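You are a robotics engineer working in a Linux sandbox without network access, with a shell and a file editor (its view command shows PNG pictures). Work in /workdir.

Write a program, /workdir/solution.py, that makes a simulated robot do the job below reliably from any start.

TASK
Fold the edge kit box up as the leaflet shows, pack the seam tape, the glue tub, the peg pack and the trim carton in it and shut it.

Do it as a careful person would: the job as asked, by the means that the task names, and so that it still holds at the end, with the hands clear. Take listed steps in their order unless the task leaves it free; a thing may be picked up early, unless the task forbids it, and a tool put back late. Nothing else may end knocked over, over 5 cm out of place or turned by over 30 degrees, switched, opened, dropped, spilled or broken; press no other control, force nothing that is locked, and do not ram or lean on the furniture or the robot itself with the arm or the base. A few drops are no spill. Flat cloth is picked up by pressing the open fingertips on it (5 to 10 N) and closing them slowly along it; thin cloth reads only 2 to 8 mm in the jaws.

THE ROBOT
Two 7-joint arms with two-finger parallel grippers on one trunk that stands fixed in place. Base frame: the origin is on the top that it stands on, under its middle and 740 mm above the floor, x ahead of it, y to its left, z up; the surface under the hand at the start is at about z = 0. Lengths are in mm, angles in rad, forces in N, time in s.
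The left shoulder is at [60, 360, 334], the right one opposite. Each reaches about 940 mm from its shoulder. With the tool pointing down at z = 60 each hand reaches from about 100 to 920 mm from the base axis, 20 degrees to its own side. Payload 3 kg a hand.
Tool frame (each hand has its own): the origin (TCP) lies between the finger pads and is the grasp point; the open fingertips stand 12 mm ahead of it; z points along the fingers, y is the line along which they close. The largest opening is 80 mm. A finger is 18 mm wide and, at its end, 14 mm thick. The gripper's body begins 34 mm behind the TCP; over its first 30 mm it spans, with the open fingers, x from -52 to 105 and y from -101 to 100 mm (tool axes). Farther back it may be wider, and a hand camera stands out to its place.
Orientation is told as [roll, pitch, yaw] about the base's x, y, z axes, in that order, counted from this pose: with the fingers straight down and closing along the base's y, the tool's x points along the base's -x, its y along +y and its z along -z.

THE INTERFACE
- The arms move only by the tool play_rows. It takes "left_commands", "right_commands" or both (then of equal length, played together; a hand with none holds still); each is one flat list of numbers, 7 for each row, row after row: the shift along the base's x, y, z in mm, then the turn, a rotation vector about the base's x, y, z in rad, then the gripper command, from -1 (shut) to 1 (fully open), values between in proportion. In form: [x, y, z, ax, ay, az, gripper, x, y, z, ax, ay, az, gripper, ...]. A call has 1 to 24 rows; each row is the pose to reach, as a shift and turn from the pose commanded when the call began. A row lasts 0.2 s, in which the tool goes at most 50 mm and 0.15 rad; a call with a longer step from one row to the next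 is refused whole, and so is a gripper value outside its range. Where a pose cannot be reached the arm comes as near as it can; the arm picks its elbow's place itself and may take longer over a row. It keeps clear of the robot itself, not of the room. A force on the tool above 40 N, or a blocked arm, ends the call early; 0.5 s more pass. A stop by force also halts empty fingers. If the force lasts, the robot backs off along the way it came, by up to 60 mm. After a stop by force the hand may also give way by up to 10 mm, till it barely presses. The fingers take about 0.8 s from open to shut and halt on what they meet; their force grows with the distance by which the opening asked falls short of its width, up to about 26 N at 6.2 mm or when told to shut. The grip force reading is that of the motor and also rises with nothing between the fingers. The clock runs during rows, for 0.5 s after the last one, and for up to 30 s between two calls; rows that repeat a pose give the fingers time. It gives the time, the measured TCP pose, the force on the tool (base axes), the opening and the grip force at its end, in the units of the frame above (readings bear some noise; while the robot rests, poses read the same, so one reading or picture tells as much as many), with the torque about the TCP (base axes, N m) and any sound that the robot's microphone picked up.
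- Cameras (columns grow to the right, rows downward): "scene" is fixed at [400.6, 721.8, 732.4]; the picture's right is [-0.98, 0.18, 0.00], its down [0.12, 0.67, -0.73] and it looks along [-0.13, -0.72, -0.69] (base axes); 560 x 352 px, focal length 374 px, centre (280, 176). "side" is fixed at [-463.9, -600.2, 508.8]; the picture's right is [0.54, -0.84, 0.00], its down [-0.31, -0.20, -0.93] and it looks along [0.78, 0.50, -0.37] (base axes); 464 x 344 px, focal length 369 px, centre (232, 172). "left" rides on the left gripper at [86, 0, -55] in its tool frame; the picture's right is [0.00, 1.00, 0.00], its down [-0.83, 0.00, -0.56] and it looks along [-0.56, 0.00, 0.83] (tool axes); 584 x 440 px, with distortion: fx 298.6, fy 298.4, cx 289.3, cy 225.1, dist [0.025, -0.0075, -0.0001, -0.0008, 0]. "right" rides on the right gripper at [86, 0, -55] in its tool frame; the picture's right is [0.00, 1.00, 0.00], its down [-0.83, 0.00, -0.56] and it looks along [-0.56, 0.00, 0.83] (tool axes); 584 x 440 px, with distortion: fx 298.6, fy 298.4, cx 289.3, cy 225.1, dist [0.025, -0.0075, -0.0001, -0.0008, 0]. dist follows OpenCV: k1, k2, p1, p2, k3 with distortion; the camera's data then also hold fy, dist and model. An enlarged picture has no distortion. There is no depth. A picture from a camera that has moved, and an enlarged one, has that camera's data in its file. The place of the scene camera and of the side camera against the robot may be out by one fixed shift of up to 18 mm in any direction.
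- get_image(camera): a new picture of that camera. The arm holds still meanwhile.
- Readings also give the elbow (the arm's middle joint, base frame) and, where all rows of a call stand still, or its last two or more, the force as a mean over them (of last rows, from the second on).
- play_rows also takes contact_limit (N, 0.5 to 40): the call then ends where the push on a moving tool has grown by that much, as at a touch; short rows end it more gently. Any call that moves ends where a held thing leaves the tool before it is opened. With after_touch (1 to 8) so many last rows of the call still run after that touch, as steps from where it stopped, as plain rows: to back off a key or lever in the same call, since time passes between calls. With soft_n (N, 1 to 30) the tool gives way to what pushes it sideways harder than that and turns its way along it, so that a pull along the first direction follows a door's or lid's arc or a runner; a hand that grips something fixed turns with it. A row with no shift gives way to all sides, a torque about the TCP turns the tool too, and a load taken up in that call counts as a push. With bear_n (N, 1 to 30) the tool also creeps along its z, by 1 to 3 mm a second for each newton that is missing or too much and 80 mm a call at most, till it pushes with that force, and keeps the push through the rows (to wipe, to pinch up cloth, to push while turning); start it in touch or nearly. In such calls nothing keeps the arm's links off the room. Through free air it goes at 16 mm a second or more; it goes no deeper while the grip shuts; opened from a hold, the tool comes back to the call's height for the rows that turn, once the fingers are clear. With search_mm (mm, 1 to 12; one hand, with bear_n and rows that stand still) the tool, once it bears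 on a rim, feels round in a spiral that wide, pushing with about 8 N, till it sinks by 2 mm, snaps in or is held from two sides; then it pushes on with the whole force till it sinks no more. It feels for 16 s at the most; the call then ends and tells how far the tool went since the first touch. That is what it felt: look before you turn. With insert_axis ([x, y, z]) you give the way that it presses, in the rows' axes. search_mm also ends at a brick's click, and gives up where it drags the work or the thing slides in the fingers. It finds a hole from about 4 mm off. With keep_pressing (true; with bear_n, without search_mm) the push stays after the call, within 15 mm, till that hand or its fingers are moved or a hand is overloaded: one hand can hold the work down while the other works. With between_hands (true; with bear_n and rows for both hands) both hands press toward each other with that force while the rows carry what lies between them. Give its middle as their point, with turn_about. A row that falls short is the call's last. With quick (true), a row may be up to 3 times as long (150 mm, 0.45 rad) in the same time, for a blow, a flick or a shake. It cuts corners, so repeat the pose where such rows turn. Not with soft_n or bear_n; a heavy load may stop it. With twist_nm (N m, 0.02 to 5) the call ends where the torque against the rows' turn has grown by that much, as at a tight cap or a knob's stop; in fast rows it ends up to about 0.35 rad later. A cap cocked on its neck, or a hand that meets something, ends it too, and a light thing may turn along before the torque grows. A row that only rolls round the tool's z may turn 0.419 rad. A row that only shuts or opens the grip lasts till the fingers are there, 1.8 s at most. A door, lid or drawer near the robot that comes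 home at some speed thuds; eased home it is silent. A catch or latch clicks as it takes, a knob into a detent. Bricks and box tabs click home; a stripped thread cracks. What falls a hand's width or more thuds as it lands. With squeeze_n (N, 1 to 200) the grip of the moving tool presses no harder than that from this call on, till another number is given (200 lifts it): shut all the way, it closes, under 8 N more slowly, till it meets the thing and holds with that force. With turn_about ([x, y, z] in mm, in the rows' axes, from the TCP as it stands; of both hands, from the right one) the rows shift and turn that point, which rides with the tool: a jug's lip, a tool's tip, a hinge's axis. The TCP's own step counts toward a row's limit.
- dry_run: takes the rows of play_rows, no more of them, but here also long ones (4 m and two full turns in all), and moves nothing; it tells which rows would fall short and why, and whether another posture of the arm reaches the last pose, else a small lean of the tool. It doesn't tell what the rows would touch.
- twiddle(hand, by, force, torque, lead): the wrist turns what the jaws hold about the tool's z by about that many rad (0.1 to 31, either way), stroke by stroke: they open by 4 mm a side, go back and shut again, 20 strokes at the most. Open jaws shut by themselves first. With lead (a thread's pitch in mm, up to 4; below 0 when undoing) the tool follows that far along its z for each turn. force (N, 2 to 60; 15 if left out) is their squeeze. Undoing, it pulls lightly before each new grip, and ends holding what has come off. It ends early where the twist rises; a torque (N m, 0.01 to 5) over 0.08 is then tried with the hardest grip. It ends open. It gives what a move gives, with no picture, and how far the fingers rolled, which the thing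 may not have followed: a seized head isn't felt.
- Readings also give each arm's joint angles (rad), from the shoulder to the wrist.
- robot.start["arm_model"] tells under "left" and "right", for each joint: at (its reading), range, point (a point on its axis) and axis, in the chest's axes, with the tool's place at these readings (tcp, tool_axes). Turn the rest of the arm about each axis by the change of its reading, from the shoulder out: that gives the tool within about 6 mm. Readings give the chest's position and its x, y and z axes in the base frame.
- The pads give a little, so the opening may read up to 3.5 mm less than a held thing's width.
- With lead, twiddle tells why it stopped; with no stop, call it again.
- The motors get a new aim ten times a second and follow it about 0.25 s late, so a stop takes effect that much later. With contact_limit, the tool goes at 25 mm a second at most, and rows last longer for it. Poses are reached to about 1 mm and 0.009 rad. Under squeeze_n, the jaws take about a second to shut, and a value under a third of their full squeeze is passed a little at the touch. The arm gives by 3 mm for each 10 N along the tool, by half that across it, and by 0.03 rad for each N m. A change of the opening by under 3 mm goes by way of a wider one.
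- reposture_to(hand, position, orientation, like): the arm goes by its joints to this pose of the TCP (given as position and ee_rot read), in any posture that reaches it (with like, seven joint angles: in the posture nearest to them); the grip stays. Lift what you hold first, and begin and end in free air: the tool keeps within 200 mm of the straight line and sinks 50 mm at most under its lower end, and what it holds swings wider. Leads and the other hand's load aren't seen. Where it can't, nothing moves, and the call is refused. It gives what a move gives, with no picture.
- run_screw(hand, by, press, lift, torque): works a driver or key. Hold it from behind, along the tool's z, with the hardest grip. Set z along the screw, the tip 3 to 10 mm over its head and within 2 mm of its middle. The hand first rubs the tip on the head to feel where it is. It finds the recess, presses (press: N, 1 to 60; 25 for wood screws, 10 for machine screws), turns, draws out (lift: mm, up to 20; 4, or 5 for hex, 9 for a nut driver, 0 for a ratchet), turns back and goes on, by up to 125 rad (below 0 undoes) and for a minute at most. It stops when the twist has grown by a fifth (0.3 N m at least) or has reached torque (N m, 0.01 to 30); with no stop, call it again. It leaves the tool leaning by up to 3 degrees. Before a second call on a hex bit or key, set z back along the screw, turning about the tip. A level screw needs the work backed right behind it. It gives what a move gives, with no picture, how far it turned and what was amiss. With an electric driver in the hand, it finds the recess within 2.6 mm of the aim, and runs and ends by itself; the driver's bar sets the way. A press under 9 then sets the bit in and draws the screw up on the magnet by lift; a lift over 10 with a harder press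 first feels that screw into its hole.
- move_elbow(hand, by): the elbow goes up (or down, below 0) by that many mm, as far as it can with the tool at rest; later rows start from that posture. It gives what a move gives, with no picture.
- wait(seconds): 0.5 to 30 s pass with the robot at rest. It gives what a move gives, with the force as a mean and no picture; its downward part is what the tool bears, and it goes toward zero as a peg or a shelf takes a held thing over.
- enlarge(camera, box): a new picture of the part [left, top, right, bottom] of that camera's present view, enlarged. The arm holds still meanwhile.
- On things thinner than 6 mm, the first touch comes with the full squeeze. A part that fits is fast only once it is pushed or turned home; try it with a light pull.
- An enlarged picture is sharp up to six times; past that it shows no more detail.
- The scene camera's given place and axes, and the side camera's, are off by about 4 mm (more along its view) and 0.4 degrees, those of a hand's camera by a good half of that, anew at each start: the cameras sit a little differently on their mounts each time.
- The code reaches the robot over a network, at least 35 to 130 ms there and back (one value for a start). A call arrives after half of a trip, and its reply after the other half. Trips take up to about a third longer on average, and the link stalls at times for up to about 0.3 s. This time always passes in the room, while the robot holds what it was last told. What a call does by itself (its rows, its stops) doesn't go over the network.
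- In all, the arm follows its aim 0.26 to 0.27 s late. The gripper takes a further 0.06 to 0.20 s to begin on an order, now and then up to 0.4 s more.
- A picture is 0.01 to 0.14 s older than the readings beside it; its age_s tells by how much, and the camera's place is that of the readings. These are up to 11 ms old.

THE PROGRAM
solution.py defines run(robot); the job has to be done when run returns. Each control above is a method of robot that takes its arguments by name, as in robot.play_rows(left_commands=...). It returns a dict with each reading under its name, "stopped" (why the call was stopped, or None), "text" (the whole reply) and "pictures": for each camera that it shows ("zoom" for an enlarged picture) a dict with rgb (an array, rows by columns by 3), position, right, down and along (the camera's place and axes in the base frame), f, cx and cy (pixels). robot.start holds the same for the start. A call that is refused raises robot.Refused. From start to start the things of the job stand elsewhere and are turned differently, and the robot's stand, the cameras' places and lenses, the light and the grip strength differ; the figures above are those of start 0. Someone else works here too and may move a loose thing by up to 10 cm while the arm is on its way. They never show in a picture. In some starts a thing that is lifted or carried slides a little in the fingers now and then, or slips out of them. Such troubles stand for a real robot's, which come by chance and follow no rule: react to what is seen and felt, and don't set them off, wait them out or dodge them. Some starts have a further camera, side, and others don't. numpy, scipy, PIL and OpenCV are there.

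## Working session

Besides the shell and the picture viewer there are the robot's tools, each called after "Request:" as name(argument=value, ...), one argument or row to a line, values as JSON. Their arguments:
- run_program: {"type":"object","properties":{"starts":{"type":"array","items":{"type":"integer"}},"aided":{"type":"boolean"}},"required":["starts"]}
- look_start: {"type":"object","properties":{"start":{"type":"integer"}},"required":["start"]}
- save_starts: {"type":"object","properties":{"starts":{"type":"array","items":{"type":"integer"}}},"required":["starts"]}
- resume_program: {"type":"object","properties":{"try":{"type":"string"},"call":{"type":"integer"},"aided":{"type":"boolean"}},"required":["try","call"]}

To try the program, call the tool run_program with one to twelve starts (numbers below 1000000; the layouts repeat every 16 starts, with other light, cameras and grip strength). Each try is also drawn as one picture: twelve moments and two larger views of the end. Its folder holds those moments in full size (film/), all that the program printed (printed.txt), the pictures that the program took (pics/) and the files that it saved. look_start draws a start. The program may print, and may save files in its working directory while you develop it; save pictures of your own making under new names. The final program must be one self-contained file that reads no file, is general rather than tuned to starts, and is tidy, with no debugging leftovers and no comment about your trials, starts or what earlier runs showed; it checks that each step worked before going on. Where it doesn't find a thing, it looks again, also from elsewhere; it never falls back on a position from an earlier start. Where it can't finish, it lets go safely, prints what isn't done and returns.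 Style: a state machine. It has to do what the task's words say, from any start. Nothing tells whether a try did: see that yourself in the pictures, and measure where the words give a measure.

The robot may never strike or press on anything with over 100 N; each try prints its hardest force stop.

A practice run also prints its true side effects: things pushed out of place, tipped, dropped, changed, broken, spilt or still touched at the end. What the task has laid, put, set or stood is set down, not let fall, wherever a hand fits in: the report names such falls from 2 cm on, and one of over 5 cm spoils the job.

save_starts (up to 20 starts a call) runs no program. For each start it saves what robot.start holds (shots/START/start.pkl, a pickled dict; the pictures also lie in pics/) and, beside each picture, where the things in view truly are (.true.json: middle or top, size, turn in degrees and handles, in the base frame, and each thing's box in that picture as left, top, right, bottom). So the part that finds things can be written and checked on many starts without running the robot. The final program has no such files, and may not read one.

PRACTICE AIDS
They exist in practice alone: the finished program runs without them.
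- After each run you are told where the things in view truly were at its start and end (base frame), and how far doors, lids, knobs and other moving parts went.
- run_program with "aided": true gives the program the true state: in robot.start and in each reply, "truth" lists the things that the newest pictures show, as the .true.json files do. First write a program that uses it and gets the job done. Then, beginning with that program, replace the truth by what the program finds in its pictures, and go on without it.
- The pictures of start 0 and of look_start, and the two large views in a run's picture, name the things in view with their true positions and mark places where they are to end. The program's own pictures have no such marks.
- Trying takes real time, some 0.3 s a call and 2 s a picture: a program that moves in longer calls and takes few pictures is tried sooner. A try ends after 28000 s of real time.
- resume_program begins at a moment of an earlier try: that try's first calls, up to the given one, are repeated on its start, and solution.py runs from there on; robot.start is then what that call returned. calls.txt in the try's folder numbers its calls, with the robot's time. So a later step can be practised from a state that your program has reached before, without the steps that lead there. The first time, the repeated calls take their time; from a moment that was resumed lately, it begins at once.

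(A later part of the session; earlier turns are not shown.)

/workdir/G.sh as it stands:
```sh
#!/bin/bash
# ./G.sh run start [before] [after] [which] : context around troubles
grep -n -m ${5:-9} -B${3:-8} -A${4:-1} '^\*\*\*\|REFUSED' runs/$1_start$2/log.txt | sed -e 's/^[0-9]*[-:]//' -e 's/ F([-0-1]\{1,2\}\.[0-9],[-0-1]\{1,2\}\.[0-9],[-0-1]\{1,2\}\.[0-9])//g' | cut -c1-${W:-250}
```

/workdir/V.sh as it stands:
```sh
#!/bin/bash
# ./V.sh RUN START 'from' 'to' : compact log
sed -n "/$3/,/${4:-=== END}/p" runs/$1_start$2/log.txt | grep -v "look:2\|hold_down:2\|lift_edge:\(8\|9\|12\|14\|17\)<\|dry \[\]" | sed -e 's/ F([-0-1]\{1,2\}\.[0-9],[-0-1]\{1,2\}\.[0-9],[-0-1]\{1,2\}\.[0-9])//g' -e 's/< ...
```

Request:
run_program(
  starts=[21,27,28,31,18,22,24,16],
  aided=true,
)

```text
start 21: the program ran to its end; ended at 433 s after 258 calls; force stops 0; side effects: none; picture: runs/070_start21/film.png
truly, at the start (base frame, mm): edge kit box middle [216.0, 161.0, 2.0], turned -8.0 degrees; seam tape middle [202.0, -117.0, 10.0], turned -103.0 degrees; edge kit box inside top [216.0, 163.0, 3.0], turned -8.0 degrees; glue tub middle [91.0, -244.0, 12.0], turned 95.0 degrees; peg pack middle [491.0, -75.0, 11.0], turned -17.0 degrees; trim carton middle [363.0, -182.0, 10.0], turned -42.0 degrees; box leaflet middle [585.0, 271.0, 133.0], turned -90.0 degrees; fabric bolt middle [464.0, -380.0, 20.0], turned -89.0 degrees; edge kit box right side middle [326.0, 147.0, 2.0], turned to 0.0 degrees (shut 90.0, open 0.0); edge kit box right back ear middle [340.0, 252.0, 2.0], turned to 0.0 degrees (shut 90.0, open 0.0); edge kit box right front ear middle [312.0, 40.0, 2.0], turned to -0.0 degrees (shut 90.0, open 0.0); edge kit box right lid wing middle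 [344.0, 357.0, 2.0], turned to 0.0 degrees (shut 90.0, open 0.0)
truly, at the end (base frame, mm): edge kit box middle [267.0, -52.0, 2.0], turned 12.0 degrees; seam tape middle [500.0, -145.0, 10.0], turned -103.0 degrees; edge kit box inside top [266.0, -51.0, 3.0], turned 12.0 degrees; glue tub middle [592.0, -171.0, 12.0], turned 94.0 degrees; peg pack middle [518.0, -226.0, 11.0], turned -91.0 degrees; trim carton middle [591.0, -245.0, 10.0], turned -90.0 degrees; edge kit box right front ear middle [383.0, -136.0, 26.0], turned to -18.5 degrees (shut 90.0, open 0.0); edge kit box right back ear middle [339.0, 70.0, 26.0], turned to -18.5 degrees (shut 90.0, open 0.0); edge kit box right lid wing middle [322.0, 175.0, 2.0], turned to 0.1 degrees (shut 90.0, open 0.0); edge kit box wall top middle [294.0, -183.0, 2.0], turned to -0.0 degrees (shut 90.0, open 0.0); edge kit box front wall middle [289.0, -156.0, 2.0], turned to 0.0 degrees (shut 90.0, open 0.0); edge kit box left front ear middle [195.0, -176.0, 25.0], turned to -16.0 degrees (shut 90.0, open 0.0); edge kit box inner wall middle [300.0, -210.0, 2.0], turned to -0.0 degrees (shut 90.0, open 0.0); edge kit box lid middle [224.0, 151.0, 2.0], turned to 0.0 degrees (shut 90.0, open 0.0); edge kit box right side middle [352.0, -34.0, 26.0], turned to 87.3 degrees (shut 90.0, open 0.0); edge kit box left side middle [180.0, -70.0, 26.0], turned to 86.3 degrees (shut 90.0, open 0.0)
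truly, parts that move: edge kit box right side turns from 90 (shut) to 0 (open) degrees: 0 at the start, 0 to 149.7 on the way, 87.3 at the end; edge kit box right back ear turns from 90 (shut) to 0 (open) degrees: 0 at the start, -40.1 to 0.1 on the way, -18.5 at the end; edge kit box right front ear turns from 90 (shut) to 0 (open) degrees: -0 at the start, -40.2 to 0.1 on the way, -18.5 at the end; edge kit box right lid wing turns from 90 (shut) to 0 (open) degrees: 0 at the start, 0 to 0.1 on the way, 0.1 at the end; edge kit box back wall turns from 90 (shut) to 0 (open) degrees: -0 at the start, -0.1 to 0.3 on the way, -0 at the end; edge kit box front wall turns from 90 (shut) to 0 (open) degrees: -0 at the start, -0 to 0.1 on the way, 0 at the end; edge kit box wall top turns from 90 (shut) to 0 (open) degrees: -0 at the start, -0 to -0 on the way, -0 at the end; edge kit box inner wall turns from 90 (shut) to 0 (open) degrees: 0 at the start, 0 to 0 on the way, -0 at the end
Could not clear the table: stopped in row 14 (right hand): the held thing left the tool; the commanded pose is now the measured one.
Could not turn in the right front ear: the box is not where it was.
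Could not turn in the right front ear: the box is not where it was.
Could not turn in the right front ear: the box is not where it was.
Not done: turn in the right front ear, turn in the left front ear, roll and lock the front wall, turn in the back ears, crease the flap, crease the left wing, crease the right wing, lift the lid, raise the back wall, pack the seam tape, pack the glue tub, pack the peg pack, pack the trim carton, shut the lid.

start 27: the program ran to its end; ended at 354 s after 199 calls; force stops 0; side effects: none; picture: runs/070_start27/film.png
truly, at the start (base frame, mm): edge kit box middle [210.0, 52.0, 2.0], turned 14.0 degrees; seam tape middle [384.0, -320.0, 10.0], turned 88.0 degrees; edge kit box inside top [210.0, 54.0, 3.0], turned 14.0 degrees; glue tub middle [221.0, -271.0, 12.0], turned 27.0 degrees; peg pack middle [321.0, -193.0, 11.0], turned -77.0 degrees; trim carton middle [433.0, -158.0, 10.0], turned -101.0 degrees; fabric bolt middle [464.0, -480.0, 20.0], turned -89.0 degrees; box leaflet middle [579.0, 142.0, 133.0], turned -98.0 degrees; edge kit box right front ear middle [343.0, -26.0, 2.0], turned to -0.0 degrees (shut 90.0, open 0.0); edge kit box right side middle [318.0, 78.0, 2.0], turned to 0.0 degrees (shut 90.0, open 0.0); edge kit box inner wall middle [248.0, -105.0, 2.0], turned to 0.0 degrees (shut 90.0, open 0.0); edge kit box wall top middle [242.0, -78.0, 2.0], turned to -0.0 degrees (shut 90.0, open 0.0); edge kit box front wall middle [235.0, -51.0, 2.0], turned to -0.0 degrees (shut 90.0, open 0.0); edge kit box right back ear middle [293.0, 181.0, 2.0], turned to 0.0 degrees (shut 90.0, open 0.0)
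truly, at the end (base frame, mm): edge kit box middle [268.0, -53.0, 2.0], turned 12.0 degrees; seam tape middle [372.0, -377.0, 10.0], turned 89.0 degrees; edge kit box inside top [267.0, -51.0, 3.0], turned 12.0 degrees; glue tub middle [532.0, -375.0, 12.0], turned 27.0 degrees; peg pack middle [453.0, -365.0, 11.0], turned -90.0 degrees; trim carton middle [456.0, -276.0, 10.0], turned -90.0 degrees; edge kit box right front ear middle [385.0, -136.0, 26.0], turned to -19.2 degrees (shut 90.0, open 0.0); edge kit box right back ear middle [340.0, 69.0, 26.0], turned to -19.3 degrees (shut 90.0, open 0.0); edge kit box right lid wing middle [322.0, 174.0, 2.0], turned to 0.1 degrees (shut 90.0, open 0.0); edge kit box wall top middle [296.0, -184.0, 2.0], turned to -0.0 degrees (shut 90.0, open 0.0); edge kit box front wall middle [290.0, -157.0, 2.0], turned to 0.0 degrees (shut 90.0, open 0.0); edge kit box left front ear middle [196.0, -177.0, 25.0], turned to -17.1 degrees (shut 90.0, open 0.0); edge kit box inner wall middle [302.0, -211.0, 2.0], turned to -0.0 degrees (shut 90.0, open 0.0); edge kit box lid middle [224.0, 150.0, 2.0], turned to -0.0 degrees (shut 90.0, open 0.0); edge kit box right side middle [353.0, -34.0, 26.0], turned to 87.4 degrees (shut 90.0, open 0.0); edge kit box left side middle [182.0, -71.0, 26.0], turned to 86.4 degrees (shut 90.0, open 0.0)
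truly, parts that move: edge kit box right front ear turns from 90 (shut) to 0 (open) degrees: -0 at the start, -41.3 to 0.1 on the way, -19.2 at the end; edge kit box right side turns from 90 (shut) to 0 (open) degrees: 0 at the start, 0 to 150 on the way, 87.4 at the end; edge kit box inner wall turns from 90 (shut) to 0 (open) degrees: 0 at the start, 0 to 0 on the way, -0 at the end; edge kit box wall top turns from 90 (shut) to 0 (open) degrees: -0 at the start, -0 to -0 on the way, -0 at the end; edge kit box front wall turns from 90 (shut) to 0 (open) degrees: -0 at the start, -0 to 0.1 on the way, 0 at the end; edge kit box right back ear turns from 90 (shut) to 0 (open) degrees: 0 at the start, -41.3 to 0.1 on the way, -19.3 at the end; edge kit box right lid wing turns from 90 (shut) to 0 (open) degrees: 0 at the start, 0 to 0.1 on the way, 0.1 at the end; edge kit box back wall turns from 90 (shut) to 0 (open) degrees: -0 at the start, -0.2 to 0.3 on the way, 0 at the end
Could not turn in the right front ear: the box is not where it was.
Could not turn in the right front ear: the box is not where it was.
Could not turn in the right front ear: the box is not where it was.
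Not done: turn in the right front ear, turn in the left front ear, roll and lock the front wall, turn in the back ears, crease the flap, crease the left wing, crease the right wing, lift the lid, raise the back wall, pack the seam tape, pack the glue tub, pack the peg pack, pack the trim carton, shut the lid.

start 28: the program ran to its end; ended at 403 s after 216 calls; force stops 0; side effects: none; picture: runs/070_start28/film.png
truly, at the start (base frame, mm): edge kit box middle [260.0, 119.0, 2.0], turned 7.0 degrees; seam tape middle [296.0, -119.0, 10.0], turned 83.0 degrees; edge kit box inside top [260.0, 121.0, 3.0], turned 7.0 degrees; glue tub middle [201.0, -141.0, 12.0], turned -148.0 degrees; peg pack middle [296.0, -269.0, 11.0], turned 31.0 degrees; trim carton middle [390.0, -175.0, 10.0], turned -171.0 degrees; box leaflet middle [572.0, 102.0, 133.0], turned -87.0 degrees; fabric bolt middle [464.0, -430.0, 20.0], turned -89.0 degrees; edge kit box right front ear middle [383.0, 26.0, 2.0], turned to -0.0 degrees (shut 90.0, open 0.0); edge kit box right side middle [371.0, 132.0, 2.0], turned to 0.0 degrees (shut 90.0, open 0.0); edge kit box right back ear middle [358.0, 237.0, 2.0], turned to 0.0 degrees (shut 90.0, open 0.0); edge kit box front wall middle [273.0, 14.0, 2.0], turned to -0.0 degrees (shut 90.0, open 0.0); edge kit box wall top middle [276.0, -14.0, 2.0], turned to -0.0 degrees (shut 90.0, open 0.0); edge kit box inner wall middle [280.0, -41.0, 2.0], turned to 0.0 degrees (shut 90.0, open 0.0); edge kit box right lid wing middle [336.0, 340.0, 2.0], turned to 0.0 degrees (shut 90.0, open 0.0); edge kit box back wall middle [248.0, 225.0, 2.0], turned to -0.0 degrees (shut 90.0, open 0.0)
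truly, at the end (base frame, mm): edge kit box middle [268.0, -51.0, 2.0], turned 12.0 degrees; seam tape middle [396.0, -329.0, 10.0], turned 83.0 degrees; edge kit box inside top [267.0, -50.0, 3.0], turned 12.0 degrees; glue tub middle [468.0, -238.0, 12.0], turned -149.0 degrees; peg pack middle [552.0, -313.0, 11.0], turned 90.0 degrees; trim carton middle [475.0, -312.0, 10.0], turned -90.0 degrees; edge kit box right front ear middle [385.0, -134.0, 26.0], turned to -18.3 degrees (shut 90.0, open 0.0); edge kit box right back ear middle [340.0, 71.0, 26.0], turned to -18.3 degrees (shut 90.0, open 0.0); edge kit box right lid wing middle [322.0, 176.0, 2.0], turned to 0.1 degrees (shut 90.0, open 0.0); edge kit box wall top middle [296.0, -182.0, 2.0], turned to -0.0 degrees (shut 90.0, open 0.0); edge kit box front wall middle [290.0, -155.0, 2.0], turned to 0.0 degrees (shut 90.0, open 0.0); edge kit box inner wall middle [302.0, -209.0, 2.0], turned to -0.0 degrees (shut 90.0, open 0.0); edge kit box left front ear middle [195.0, -175.0, 26.0], turned to -18.9 degrees (shut 90.0, open 0.0); edge kit box lid middle [224.0, 151.0, 2.0], turned to 0.0 degrees (shut 90.0, open 0.0); edge kit box right side middle [353.0, -33.0, 26.0], turned to 87.2 degrees (shut 90.0, open 0.0); edge kit box left side middle [182.0, -70.0, 26.0], turned to 87.0 degrees (shut 90.0, open 0.0)
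truly, parts that move: edge kit box right front ear turns from 90 (shut) to 0 (open) degrees: -0 at the start, -39.5 to -0 on the way, -18.3 at the end; edge kit box right side turns from 90 (shut) to 0 (open) degrees: 0 at the start, 0 to 149.5 on the way, 87.2 at the end; edge kit box right back ear turns from 90 (shut) to 0 (open) degrees: 0 at the start, -39.4 to 0.1 on the way, -18.3 at the end; edge kit box front wall turns from 90 (shut) to 0 (open) degrees: -0 at the start, -0 to 0.1 on the way, 0 at the end; edge kit box wall top turns from 90 (shut) to 0 (open) degrees: -0 at the start, -0 to -0 on the way, -0 at the end; edge kit box inner wall turns from 90 (shut) to 0 (open) degrees: 0 at the start, 0 to 0 on the way, -0 at the end; edge kit box right lid wing turns from 90 (shut) to 0 (open) degrees: 0 at the start, 0 to 0.1 on the way, 0.1 at the end; edge kit box back wall turns from 90 (shut) to 0 (open) degrees: -0 at the start, -0.1 to 0.3 on the way, -0 at the end
Could not turn in the right front ear: the box is not where it was.
Could not turn in the right front ear: the box is not where it was.
Could not turn in the right front ear: the box is not where it was.
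Not done: turn in the right front ear, turn in the left front ear, roll and lock the front wall, turn in the back ears, crease the flap, crease the left wing, crease the right wing, lift the lid, raise the back wall, pack the seam tape, pack the glue tub, pack the peg pack, pack the trim carton, shut the lid.

start 31: the program ran to its end; ended at 565 s after 308 calls; force stops 0; side effects: none; picture: runs/070_start31/film.png
truly, at the start (base frame, mm): edge kit box middle [322.0, 178.0, 2.0], turned 14.0 degrees; seam tape middle [213.0, -56.0, 10.0], turned -52.0 degrees; edge kit box inside top [322.0, 179.0, 3.0], turned 14.0 degrees; glue tub middle [260.0, -336.0, 12.0], turned -139.0 degrees; peg pack middle [398.0, -298.0, 11.0], turned 68.0 degrees; trim carton middle [288.0, -187.0, 10.0], turned -101.0 degrees; box leaflet middle [597.0, 165.0, 133.0], turned -92.0 degrees; edge kit box right front ear middle [457.0, 101.0, 2.0], turned to -0.0 degrees (shut 90.0, open 0.0); edge kit box right side middle [430.0, 205.0, 2.0], turned to 0.0 degrees (shut 90.0, open 0.0); fabric bolt middle [464.0, -480.0, 20.0], turned -89.0 degrees; edge kit box wall top middle [356.0, 48.0, 2.0], turned to -0.0 degrees (shut 90.0, open 0.0); edge kit box front wall middle [349.0, 75.0, 2.0], turned to -0.0 degrees (shut 90.0, open 0.0); edge kit box inner wall middle [363.0, 21.0, 2.0], turned to 0.0 degrees (shut 90.0, open 0.0); edge kit box right back ear middle [404.0, 308.0, 2.0], turned to 0.0 degrees (shut 90.0, open 0.0); edge kit box back wall middle [296.0, 281.0, 2.0], turned to -0.0 degrees (shut 90.0, open 0.0); edge kit box left front ear middle [242.0, 46.0, 2.0], turned to -0.0 degrees (shut 90.0, open 0.0)
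truly, at the end (base frame, mm): edge kit box middle [269.0, -17.0, 2.0], turned 27.0 degrees; seam tape middle [455.0, -376.0, 10.0], turned -52.0 degrees; edge kit box inside top [268.0, -16.0, 3.0], turned 27.0 degrees; glue tub middle [540.0, -362.0, 12.0], turned -144.0 degrees; peg pack middle [372.0, -361.0, 11.0], turned 90.0 degrees; trim carton middle [445.0, -298.0, 10.0], turned -90.0 degrees; edge kit box wall top middle [305.0, -87.0, 50.0], turned to 93.4 degrees (shut 90.0, open 0.0); edge kit box right back ear middle [306.0, 119.0, 26.0], turned to -16.7 degrees (shut 90.0, open 0.0); edge kit box front wall middle [306.0, -90.0, 26.0], turned to 89.4 degrees (shut 90.0, open 0.0); edge kit box inner wall middle [303.0, -84.0, 26.0], turned to 85.8 degrees (shut 90.0, open 0.0); edge kit box right front ear middle [356.0, -61.0, 26.0], turned to 89.6 degrees (shut 90.0, open 0.0); edge kit box right lid wing middle [264.0, 216.0, 2.0], turned to 0.3 degrees (shut 90.0, open 0.0); edge kit box right side middle [346.0, 22.0, 26.0], turned to 89.7 degrees (shut 90.0, open 0.0); edge kit box left side middle [192.0, -57.0, 26.0], turned to 89.6 degrees (shut 90.0, open 0.0); edge kit box back wall middle [221.0, 77.0, 2.0], turned to -0.1 degrees (shut 90.0, open 0.0); edge kit box lid middle [175.0, 168.0, 2.0], turned to 0.1 degrees (shut 90.0, open 0.0)
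truly, parts that move: edge kit box right front ear turns from 90 (shut) to 0 (open) degrees: -0 at the start, -37.1 to 138.2 on the way, 89.6 at the end; edge kit box right side turns from 90 (shut) to 0 (open) degrees: 0 at the start, 0 to 148.9 on the way, 89.7 at the end; edge kit box wall top turns from 90 (shut) to 0 (open) degrees: -0 at the start, -0 to 97.7 on the way, 93.4 at the end; edge kit box front wall turns from 90 (shut) to 0 (open) degrees: -0 at the start, -0 to 90.3 on the way, 89.4 at the end; edge kit box inner wall turns from 90 (shut) to 0 (open) degrees: 0 at the start, 0 to 104.6 on the way, 85.8 at the end; edge kit box right back ear turns from 90 (shut) to 0 (open) degrees: 0 at the start, -37 to 0.1 on the way, -16.7 at the end; edge kit box back wall turns from 90 (shut) to 0 (open) degrees: -0 at the start, -0.7 to 0.3 on the way, -0.1 at the end; edge kit box left front ear turns from 90 (shut) to 0 (open) degrees: -0 at the start, -44.1 to 142.8 on the way, 89.6 at the end
Could not clear the table: the glue tub is not between the fingers.
Could not fold up the left side: stopped in row 19 (right hand): the held thing left the tool; the commanded pose is now the measured one.

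start 18: the program ran to its end; ended at 404 s after 215 calls; force stops 0; side effects: none; picture: runs/070_start18/film.png
truly, at the start (base frame, mm): edge kit box middle [215.0, 113.0, 2.0], turned -25.0 degrees; seam tape middle [340.0, -171.0, 10.0], turned -112.0 degrees; edge kit box inside top [215.0, 114.0, 3.0], turned -25.0 degrees; glue tub middle [84.0, -198.0, 12.0], turned -74.0 degrees; peg pack middle [410.0, -301.0, 11.0], turned -171.0 degrees; trim carton middle [230.0, -270.0, 10.0], turned -180.0 degrees; box leaflet middle [577.0, 42.0, 133.0], turned -88.0 degrees; fabric bolt middle [464.0, -480.0, 20.0], turned -89.0 degrees; edge kit box right side middle [316.0, 67.0, 2.0], turned to 0.0 degrees (shut 90.0, open 0.0)
truly, at the end (base frame, mm): edge kit box middle [268.0, -52.0, 2.0], turned 12.0 degrees; seam tape middle [372.0, -378.0, 10.0], turned -113.0 degrees; edge kit box inside top [268.0, -51.0, 3.0], turned 12.0 degrees; glue tub middle [452.0, -280.0, 12.0], turned -81.0 degrees; peg pack middle [450.0, -361.0, 11.0], turned -90.0 degrees; trim carton middle [528.0, -364.0, 10.0], turned -90.0 degrees; edge kit box right front ear middle [386.0, -135.0, 26.0], turned to -19.9 degrees (shut 90.0, open 0.0); edge kit box right back ear middle [341.0, 70.0, 26.0], turned to -19.9 degrees (shut 90.0, open 0.0); edge kit box wall top middle [297.0, -183.0, 2.0], turned to -0.0 degrees (shut 90.0, open 0.0); edge kit box right lid wing middle [322.0, 175.0, 2.0], turned to 0.1 degrees (shut 90.0, open 0.0); edge kit box front wall middle [291.0, -156.0, 2.0], turned to 0.0 degrees (shut 90.0, open 0.0); edge kit box left front ear middle [195.0, -177.0, 26.0], turned to -19.3 degrees (shut 90.0, open 0.0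); edge kit box inner wall middle [302.0, -210.0, 2.0], turned to -0.0 degrees (shut 90.0, open 0.0); edge kit box lid middle [224.0, 150.0, 2.0], turned to 0.0 degrees (shut 90.0, open 0.0); edge kit box right side middle [354.0, -34.0, 26.0], turned to 87.7 degrees (shut 90.0, open 0.0); edge kit box left side middle [182.0, -71.0, 26.0], turned to 87.2 degrees (shut 90.0, open 0.0)
truly, parts that move: edge kit box right side turns from 90 (shut) to 0 (open) degrees: 0 at the start, 0 to 150.4 on the way, 87.7 at the end; edge kit box right back ear turns from 90 (shut) to 0 (open) degrees: 0 at the start, -42.8 to 0.3 on the way, -19.9 at the end; edge kit box right lid wing turns from 90 (shut) to 0 (open) degrees: 0 at the start, 0 to 0.1 on the way, 0.1 at the end; edge kit box back wall turns from 90 (shut) to 0 (open) degrees: -0 at the start, -0 to 0.3 on the way, -0 at the end; edge kit box lid turns from 90 (shut) to 0 (open) degrees: 0 at the start, -0.3 to 0 on the way, 0 at the end; edge kit box right front ear turns from 90 (shut) to 0 (open) degrees: -0 at the start, -42.8 to -0 on the way, -19.9 at the end; edge kit box lid flap turns from 90 (shut) to 0 (open) degrees: 0 at the start, 0 to 0 on the way, 0 at the end; edge kit box left back ear turns from 90 (shut) to 0 (open) degrees: 0 at the start, -41.1 to 0.1 on the way, -19.3 at the end
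Could not turn in the right front ear: the box is not where it was.
Could not turn in the right front ear: the box is not where it was.
Could not turn in the right front ear: the box is not where it was.
Not done: turn in the right front ear, turn in the left front ear, roll and lock the front wall, turn in the back ears, crease the flap, crease the left wing, crease the right wing, lift the lid, raise the back wall, pack the seam tape, pack the glue tub, pack the peg pack, pack the trim carton, shut the lid.

start 22: the program ran to its end; ended at 465 s after 242 calls; force stops 0; side effects: none; picture: runs/070_start22/film.png
truly, at the start (base frame, mm): edge kit box middle [248.0, -240.0, 2.0], turned 24.0 degrees; seam tape middle [192.0, -581.0, 10.0], turned 39.0 degrees; edge kit box inside top [247.0, -238.0, 3.0], turned 24.0 degrees; glue tub middle [450.0, -432.0, 12.0], turned -145.0 degrees; peg pack middle [79.0, -573.0, 11.0], turned -171.0 degrees; trim carton middle [317.0, -471.0, 10.0], turned -146.0 degrees; box leaflet middle [600.0, -224.0, 133.0], turned -91.0 degrees; edge kit box right back ear middle [307.0, -98.0, 2.0], turned to 0.0 degrees (shut 90.0, open 0.0); edge kit box right side middle [350.0, -195.0, 2.0], turned to 0.0 degrees (shut 90.0, open 0.0); edge kit box right lid wing middle [255.0, -6.0, 2.0], turned to 0.0 degrees (shut 90.0, open 0.0); edge kit box right front ear middle [393.0, -293.0, 2.0], turned to -0.0 degrees (shut 90.0, open 0.0); fabric bolt middle [464.0, 340.0, 20.0], turned -91.0 degrees
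truly, at the end (base frame, mm): edge kit box middle [271.0, -15.0, 2.0], turned 27.0 degrees; seam tape middle [250.0, -603.0, 10.0], turned 39.0 degrees; edge kit box inside top [271.0, -13.0, 3.0], turned 27.0 degrees; glue tub middle [450.0, -432.0, 12.0], turned -145.0 degrees; peg pack middle [355.0, -576.0, 11.0], turned -172.0 degrees; trim carton middle [317.0, -471.0, 10.0], turned -146.0 degrees; edge kit box wall top middle [307.0, -85.0, 50.0], turned to 92.8 degrees (shut 90.0, open 0.0); edge kit box right back ear middle [310.0, 122.0, 26.0], turned to -21.5 degrees (shut 90.0, open 0.0); edge kit box left front ear middle [256.0, -111.0, 26.0], turned to 89.6 degrees (shut 90.0, open 0.0); edge kit box front wall middle [309.0, -88.0, 26.0], turned to 89.4 degrees (shut 90.0, open 0.0); edge kit box inner wall middle [306.0, -81.0, 26.0], turned to 86.4 degrees (shut 90.0, open 0.0); edge kit box right front ear middle [358.0, -58.0, 26.0], turned to 89.6 degrees (shut 90.0, open 0.0); edge kit box right lid wing middle [265.0, 218.0, 2.0], turned to 0.1 degrees (shut 90.0, open 0.0); edge kit box right side middle [348.0, 25.0, 26.0], turned to 89.7 degrees (shut 90.0, open 0.0); edge kit box left side middle [194.0, -55.0, 26.0], turned to 89.6 degrees (shut 90.0, open 0.0); edge kit box back wall middle [223.0, 80.0, 2.0], turned to -0.2 degrees (shut 90.0, open 0.0)
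truly, parts that move: edge kit box right back ear turns from 90 (shut) to 0 (open) degrees: 0 at the start, -45.7 to 0.2 on the way, -21.5 at the end; edge kit box right side turns from 90 (shut) to 0 (open) degrees: 0 at the start, 0 to 151.1 on the way, 89.7 at the end; edge kit box right lid wing turns from 90 (shut) to 0 (open) degrees: 0 at the start, 0 to 0.1 on the way, 0.1 at the end; edge kit box right front ear turns from 90 (shut) to 0 (open) degrees: -0 at the start, -45.8 to 143.1 on the way, 89.6 at the end; edge kit box front wall turns from 90 (shut) to 0 (open) degrees: -0 at the start, -0 to 90.7 on the way, 89.4 at the end; edge kit box wall top turns from 90 (shut) to 0 (open) degrees: -0 at the start, -0 to 97.5 on the way, 92.8 at the end; edge kit box inner wall turns from 90 (shut) to 0 (open) degrees: 0 at the start, 0 to 105.7 on the way, 86.4 at the end; edge kit box left front ear turns from 90 (shut) to 0 (open) degrees: -0 at the start, -39.3 to 140.7 on the way, 89.6 at the end
Could not find everything: the trim carton is not found.

start 24: the program ran to its end; ended at 602 s after 324 calls; force stops 0; side effects: none; picture: runs/070_start24/film.png
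truly, at the start (base frame, mm): edge kit box middle [211.0, 160.0, 2.0], turned 6.0 degrees; seam tape middle [334.0, -270.0, 10.0], turned -30.0 degrees; edge kit box inside top [210.0, 161.0, 3.0], turned 6.0 degrees; glue tub middle [98.0, -51.0, 12.0], turned 179.0 degrees; peg pack middle [213.0, -150.0, 11.0], turned 180.0 degrees; trim carton middle [59.0, -200.0, 10.0], turned -179.0 degrees; box leaflet middle [567.0, 170.0, 133.0], turned -90.0 degrees; fabric bolt middle [414.0, -430.0, 20.0], turned -89.0 degrees; edge kit box right side middle [321.0, 172.0, 2.0], turned to 0.0 degrees (shut 90.0, open 0.0); edge kit box right front ear middle [333.0, 65.0, 2.0], turned to -0.0 degrees (shut 90.0, open 0.0); edge kit box right back ear middle [309.0, 277.0, 2.0], turned to 0.0 degrees (shut 90.0, open 0.0); edge kit box right lid wing middle [288.0, 380.0, 2.0], turned to 0.0 degrees (shut 90.0, open 0.0); edge kit box front wall middle [222.0, 54.0, 2.0], turned to -0.0 degrees (shut 90.0, open 0.0); edge kit box wall top middle [225.0, 26.0, 2.0], turned to -0.0 degrees (shut 90.0, open 0.0); edge kit box inner wall middle [228.0, -1.0, 2.0], turned to 0.0 degrees (shut 90.0, open 0.0); edge kit box back wall middle [199.0, 265.0, 2.0], turned to -0.0 degrees (shut 90.0, open 0.0)
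truly, at the end (base frame, mm): edge kit box middle [271.0, -13.0, 2.0], turned 27.0 degrees; seam tape middle [420.0, -325.0, 10.0], turned -30.0 degrees; edge kit box inside top [270.0, -12.0, 3.0], turned 27.0 degrees; glue tub middle [472.0, -234.0, 12.0], turned 179.0 degrees; peg pack middle [500.0, -311.0, 11.0], turned -90.0 degrees; trim carton middle [547.0, -219.0, 10.0], turned -89.0 degrees; edge kit box wall top middle [307.0, -83.0, 50.0], turned to 92.1 degrees (shut 90.0, open 0.0); edge kit box right back ear middle [307.0, 123.0, 26.0], turned to -18.4 degrees (shut 90.0, open 0.0); edge kit box left front ear middle [256.0, -109.0, 26.0], turned to 89.6 degrees (shut 90.0, open 0.0); edge kit box front wall middle [309.0, -86.0, 26.0], turned to 89.4 degrees (shut 90.0, open 0.0); edge kit box inner wall middle [305.0, -80.0, 26.0], turned to 87.1 degrees (shut 90.0, open 0.0); edge kit box right lid wing middle [263.0, 220.0, 2.0], turned to 0.1 degrees (shut 90.0, open 0.0); edge kit box right side middle [348.0, 27.0, 26.0], turned to 89.6 degrees (shut 90.0, open 0.0); edge kit box left side middle [194.0, -53.0, 26.0], turned to 89.5 degrees (shut 90.0, open 0.0); edge kit box back wall middle [222.0, 81.0, 2.0], turned to -0.2 degrees (shut 90.0, open 0.0); edge kit box lid middle [175.0, 171.0, 2.0], turned to 0.2 degrees (shut 90.0, open 0.0)
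truly, parts that move: edge kit box right side turns from 90 (shut) to 0 (open) degrees: 0 at the start, 0 to 149.7 on the way, 89.6 at the end; edge kit box right front ear turns from 90 (shut) to 0 (open) degrees: -0 at the start, -40.4 to 141.7 on the way, 89.6 at the end; edge kit box right back ear turns from 90 (shut) to 0 (open) degrees: 0 at the start, -40.3 to 0.3 on the way, -18.4 at the end; edge kit box right lid wing turns from 90 (shut) to 0 (open) degrees: 0 at the start, 0 to 0.1 on the way, 0.1 at the end; edge kit box front wall turns from 90 (shut) to 0 (open) degrees: -0 at the start, -0 to 91.1 on the way, 89.4 at the end; edge kit box wall top turns from 90 (shut) to 0 (open) degrees: -0 at the start, -0 to 97.3 on the way, 92.1 at the end; edge kit box inner wall turns from 90 (shut) to 0 (open) degrees: 0 at the start, 0 to 108.5 on the way, 87.1 at the end; edge kit box back wall turns from 90 (shut) to 0 (open) degrees: -0 at the start, -0.5 to 0.3 on the way, -0.2 at the end
Could not clear the table: a finger came down on something beside the peg pack.

start 16: the program ran to its end; ended at 427 s after 240 calls; force stops 0; side effects: none; picture: runs/070_start16/film.png
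truly, at the start (base frame, mm): edge kit box middle [216.0, 85.0, 2.0], turned 27.0 degrees; seam tape middle [191.0, -189.0, 10.0], turned -6.0 degrees; edge kit box inside top [215.0, 87.0, 3.0], turned 27.0 degrees; glue tub middle [266.0, -281.0, 12.0], turned -82.0 degrees; peg pack middle [83.0, -235.0, 11.0], turned 92.0 degrees; trim carton middle [406.0, -227.0, 10.0], turned 148.0 degrees; fabric bolt middle [464.0, -480.0, 20.0], turned -89.0 degrees; box leaflet middle [580.0, 83.0, 133.0], turned -99.0 degrees; edge kit box right front ear middle [363.0, 40.0, 2.0], turned to -0.0 degrees (shut 90.0, open 0.0); edge kit box right side middle [315.0, 135.0, 2.0], turned to 0.0 degrees (shut 90.0, open 0.0); edge kit box inner wall middle [289.0, -59.0, 2.0], turned to 0.0 degrees (shut 90.0, open 0.0); edge kit box wall top middle [276.0, -34.0, 2.0], turned to -0.0 degrees (shut 90.0, open 0.0); edge kit box front wall middle [264.0, -10.0, 2.0], turned to -0.0 degrees (shut 90.0, open 0.0); edge kit box right back ear middle [267.0, 230.0, 2.0], turned to 0.0 degrees (shut 90.0, open 0.0)
truly, at the end (base frame, mm): edge kit box middle [267.0, -51.0, 2.0], turned 12.0 degrees; seam tape middle [453.0, -317.0, 10.0], turned -5.0 degrees; edge kit box inside top [267.0, -50.0, 3.0], turned 12.0 degrees; glue tub middle [456.0, -381.0, 12.0], turned -82.0 degrees; peg pack middle [532.0, -363.0, 11.0], turned 90.0 degrees; trim carton middle [372.0, -368.0, 10.0], turned 90.0 degrees; edge kit box right front ear middle [384.0, -135.0, 26.0], turned to -17.7 degrees (shut 90.0, open 0.0); edge kit box right back ear middle [340.0, 70.0, 26.0], turned to -17.7 degrees (shut 90.0, open 0.0); edge kit box wall top middle [295.0, -183.0, 2.0], turned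 to -0.0 degrees (shut 90.0, open 0.0); edge kit box right lid wing middle [323.0, 175.0, 2.0], turned to 0.0 degrees (shut 90.0, open 0.0); edge kit box front wall middle [289.0, -155.0, 2.0], turned to 0.0 degrees (shut 90.0, open 0.0); edge kit box left front ear middle [195.0, -175.0, 25.0], turned to -14.8 degrees (shut 90.0, open 0.0); edge kit box inner wall middle [300.0, -210.0, 2.0], turned to -0.0 degrees (shut 90.0, open 0.0); edge kit box lid middle [225.0, 151.0, 2.0], turned to 0.0 degrees (shut 90.0, open 0.0); edge kit box right side middle [353.0, -33.0, 26.0], turned to 87.1 degrees (shut 90.0, open 0.0); edge kit box left side middle [181.0, -70.0, 26.0], turned to 86.0 degrees (shut 90.0, open 0.0)
truly, parts that move: edge kit box right front ear turns from 90 (shut) to 0 (open) degrees: -0 at the start, -38.8 to -0 on the way, -17.7 at the end; edge kit box right side turns from 90 (shut) to 0 (open) degrees: 0 at the start, 0 to 149.4 on the way, 87.1 at the end; edge kit box inner wall turns from 90 (shut) to 0 (open) degrees: 0 at the start, 0 to 0 on the way, -0 at the end; edge kit box wall top turns from 90 (shut) to 0 (open) degrees: -0 at the start, -0 to -0 on the way, -0 at the end; edge kit box front wall turns from 90 (shut) to 0 (open) degrees: -0 at the start, -0 to 0.1 on the way, 0 at the end; edge kit box right back ear turns from 90 (shut) to 0 (open) degrees: 0 at the start, -38.8 to 0.2 on the way, -17.7 at the end; edge kit box back wall turns from 90 (shut) to 0 (open) degrees: -0 at the start, -0 to 0.3 on the way, -0 at the end; edge kit box right lid wing turns from 90 (shut) to 0 (open) degrees: 0 at the start, 0 to 0 on the way, 0 at the end
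Could not turn in the right front ear: the box is not where it was.
Could not turn in the right front ear: the box is not where it was.
Could not turn in the right front ear: the box is not where it was.
Not done: turn in the right front ear, turn in the left front ear, roll and lock the front wall, turn in the back ears, crease the flap, crease the left wing, crease the right wing, lift the lid, raise the back wall, pack the seam tape, pack the glue tub, pack the peg pack, pack the trim carton, shut the lid.
```

```bash
cd /workdir && for s in 31 22 24; do echo "#### $s"; grep "FIT" runs/070_start$s/log.txt | tail -4 | cut -c1-130; W=200 ./V.sh 070 $s 'roll and lock' 'back ears\|=== END' | grep -v hold_down | sed -n '6,19p' | sed -e 's/ L([-0-9,]*) F([-0-9,]*) w0.[0-9]//' -e 's/STOP.*//' ; done; W=200 ./G.sh 070 31 4 1 | tail -8; W=200 ./G.sh 070 24 4 1
```

```text
#### 31
  FIT ok 0.1s (266.6,-51.9,12.2) n344 0.88 err(-0.9,-0.8,0.1) RFE=81/80 RS=89/87 LS=88/88
  FIT ok 0.1s (270.9,-19.9,27.1) n122 0.72 err(-1.7,-0.8,0.0) RFE=81/80 RS=88/87 LS=84/90
  FIT ok 0.1s (271.0,-19.4,27.0) n329 0.89 err(-1.3,-0.7,-0.2) LFE=81/82 RFE=81/80 RS=89/87 LS=89/88
  FIT ok 0.1s (268.0,-18.5,26.8) n303 0.91 err(-1.5,-0.6,-0.3) 
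280 lift_edge:21   R(-8,-183,51) F(-0,-3,-0) w80.1 | IW=9 WT=10 FW=20 (271,-18,27)
281 roll_front:24   R(-8,-126,81) F(-0,-2,0) w80.1 | IW=14 WT=52 FW=33 (271,-17,27)
282 roll_front:24   R(16,-111,76) F(1,-1,2) w79.9 | IW=10 WT=71 FW=61 LS=85 RFE=84 LFE=85 RS=83 (271,-18,27)
283 roll_front:24   R(52,-96,59) F(0,-0,2) w80.0 | RFE=94 IW=9 FW=82 LFE=88 (271,-18,27)
284 roll_front:24   R(52,-88,44) F(-1,-0,3) w80.1 | RFE=96 WT=87 FW=88 IW=11 LS=89 RS=89 LFE=93 (272,-18,27)
285 roll_front:25   R(53,-75,45) F(-0,0,2) w51.0 | RFE=90 WT=92 IW=8 LFE=90 (272,-18,27)
286 roll_front:27   R(53,-73,38) F(-0,2,4) w46.2 | WT=98 IW=17 (272,-18,27)
287 roll_front:28   R(53,-72,26) F(-1,2,3) w36.2 | IW=43 (272,-18,27)
288 roll_front:30   L(-51,92,39) w0.0 R(54,-66,25) F(-0,1,2) w36.2 | IW=38 (275,-23,26)
289 roll_front:31   R(54,-69,11) F(-0,-0,3) w27.7 | IW=58 (272,-21,27)
290 lock_front:3   R(54,-78,11) F(0,-1,4) w8.9 | FW=90 IW=105 WT=76 RS=89 (268,-14,27)
291 lock_front:10   R(55,-78,5) F(-5,-0,24) w9.5 | IW=92 WT=89 (268,-13,27) heard: click, click
292 lock_front:14   R(55,-78,6) w28.4 | IW=90 (268,-13,27)
293 lock_front:15   R(54,-79,57) w28.4 |  (268,-13,27)
#### 22
  FIT ok 0.1s (267.6,-51.1,12.0) n348 0.87 err(0.7,-0.1,0.2) RFE=81/83 RS=89/88 LS=87/87
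  FIT ok 0.1s (274.7,-16.9,27.1) n134 0.84 err(1.5,-0.3,-0.1) RFE=81/83 RS=89/88 LS=89/90
  FIT ok 0.1s (274.3,-17.2,27.2) n259 0.92 err(0.7,-0.4,-0.0) LFE=81/81 RFE=81/83 RS=88/88 LS=88/88
  FIT ok 0.1s (272.3,-15.3,27.3) n293 0.92 err(0.9,-0.8,0.0) 
213 lift_edge:21   R(-5,-184,51) F(-2,-2,-1) w79.7 | IW=9 WT=10 FW=20 (273,-17,27)
214 roll_front:24   R(-5,-125,80) w80.0 | IW=12 WT=52 FW=35 (273,-16,27)
215 roll_front:24   R(19,-111,76) w79.9 | IW=10 WT=67 FW=64 LS=84 RFE=86 LFE=85 RS=85 (273,-17,27)
216 roll_front:24   R(54,-95,60) w79.9 | RFE=90 IW=9 FW=85 LFE=91 (273,-16,27)
217 roll_front:24   R(54,-87,45) F(0,-1,4) w79.9 | RFE=97 WT=81 FW=91 IW=12 LS=88 RS=88 LFE=97 (273,-17,27)
218 roll_front:25   R(55,-77,45) F(0,-0,2) w50.0 | RFE=90 WT=93 IW=8 FW=87 LS=89 RS=89 LFE=90 (273,-16,27)
219 roll_front:27   R(55,-73,38) F(0,-0,5) w46.0 | WT=98 IW=17 (273,-17,27)
220 roll_front:28   R(55,-72,26) F(-0,3,3) w36.9 | IW=43 (273,-17,27)
221 roll_front:30   L(-49,90,40) w0.2 R(56,-67,25) F(0,1,2) w36.5 | IW=39 (275,-20,26)
222 roll_front:31   R(56,-70,19) w26.9 | IW=55 (274,-19,27) tilt1 
223 roll_front:31   R(56,-69,10) w29.3 | IW=57 (274,-21,27)
224 lock_front:3   R(56,-78,10) F(-0,-0,3) w9.0 | FW=90 IW=106 WT=75 (270,-12,27)
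225 lock_front:10   R(57,-78,5) F(-5,0,25) w9.2 | IW=91 WT=90 (270,-12,27) heard: click, click
226 lock_front:14   R(56,-78,6) w28.5 | IW=89 (270,-12,27)
#### 24
  FIT ok 0.1s (267.3,-51.4,12.0) n339 0.85 err(0.1,-0.0,0.0) RFE=81/82 RS=89/88 LS=86/86
  FIT ok 0.1s (272.9,-17.1,27.0) n119 0.71 err(-0.2,-0.0,0.1) RFE=81/82 RS=89/88 LS=88/90
  FIT ok 0.1s (273.2,-17.6,27.0) n341 0.91 err(-0.4,-0.0,-0.0) LFE=81/82 RFE=81/82 RS=89/87 LS=87/87
  FIT ok 0.1s (270.3,-13.8,27.4) n309 0.90 err(-0.9,-0.2,-0.1) 
295 lift_edge:21   R(-7,-184,50) F(-0,-3,-0) w79.9 | IW=9 WT=10 FW=19 (273,-16,27)
296 roll_front:24   R(-6,-124,81) w79.9 | WT=41 FW=44 RS=86 (273,-16,27)
297 roll_front:24   R(17,-111,77) F(-0,-1,3) w79.8 | WT=55 IW=11 FW=72 LS=84 RFE=87 LFE=87 RS=84 (273,-16,27)
298 roll_front:24   R(52,-96,60) F(-0,-4,2) w79.4 | RFE=97 WT=58 FW=91 LFE=97 (273,-16,27)
299 roll_front:24   R(53,-89,46) F(-3,-4,10) w79.5 | WT=59 IW=35 (273,-16,27)
300 roll_front:25   R(53,-75,45) F(2,0,3) w50.1 | RFE=95 WT=74 IW=28 FW=90 LS=87 RS=87 LFE=95 (273,-16,27)
301 roll_front:27   R(53,-72,38) F(0,-1,4) w46.3 | WT=85 IW=30 LS=89 RS=89 (273,-16,27)
302 roll_front:28   R(53,-70,26) F(0,3,3) w36.7 | RFE=90 IW=41 WT=97 FW=88 LS=90 RS=90 LFE=90 (273,-16,27)
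303 roll_front:30   L(-50,90,40) w0.1 R(53,-67,26) F(0,1,2) w36.6 | IW=39 (275,-19,27)
304 roll_front:31   R(54,-69,11) F(0,-1,4) w27.3 | IW=58 (275,-20,27)
305 lock_front:3   R(54,-76,12) F(-0,-2,5) w12.2 | IW=105 WT=70 LS=89 (271,-14,27)
306 lock_front:6 wait  R(53,-78,11) F(-1,-0,7) w8.9 | IW=108 WT=72 (271,-12,27)
307 lock_front:10   R(54,-78,5) F(-4,-1,25) w9.3 | IW=92 WT=89 (270,-12,27) heard: click, click
308 lock_front:14   R(54,-78,6) w28.5 | IW=90 (270,-12,27)
83 t142 let_go:14<recover:1   R(-179.2,-479.0,47.0) w0.0 qr(-1.18,-0.25,1.60,3.02,0.40,0.54,-0.53) |  (322.4,178.0,14.4)
-
146 t244 carry_blank:8<bring:11   R(-0.7,-83.0,7.0) F(0.1,-0.1,3.4) w79.9 |  (322.4,177.1,14.4)
147 t246 carry_blank:9<bring:11   R(0.1,-82.5,6.7) F(-0.3,0.2,3.6) w57.4 |  (322.0,176.1,14.2)
148 t247 carry_blank:14<bring:11   R(-0.1,-82.5,6.6) w57.4 |  (321.4,176.0,14.5)
149 t251 carry_blank:15<bring:11   R(2.2,-86.3,8.3) w41.7 |  (290.0,33.3,1.7) STOP stopped in row 19 (right hand): the held thing left the tool; the commanded pose is now the measured one
*** TROUBLE in fold up the left side: stopped in row 19 (right hand): the held thing left the tool; the commanded pose is now the measured one
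150 t253 let_go:9<recover:1   R(2.2,-86.5,8.3) w61.6 |  (290.0,33.3,1.7)
  SPOT peg pack 1.82 (252.0,-116.0,1.0) moved(-1.0,0.0) err(-1.0,0.0) 1 z[0.0, 22.0] tilt0 pic [(66, 'right')]
67 t107 grasp:2<take:9   R(252.7,-114.7,34.9) w55.5 |  
68 t109 grasp:3<take:9   R(252.6,-115.2,22.3) w55.6 |   touch
69 t110 grasp:3<take:9   R(252.6,-115.0,22.3) w55.6 |   touch
*** TROUBLE in clear the table: a finger came down on something beside the peg pack
70 t112 let_go:14<recover:1   R(10.8,-277.6,63.6) w55.5 |  (210.5,159.5,6.3)
```

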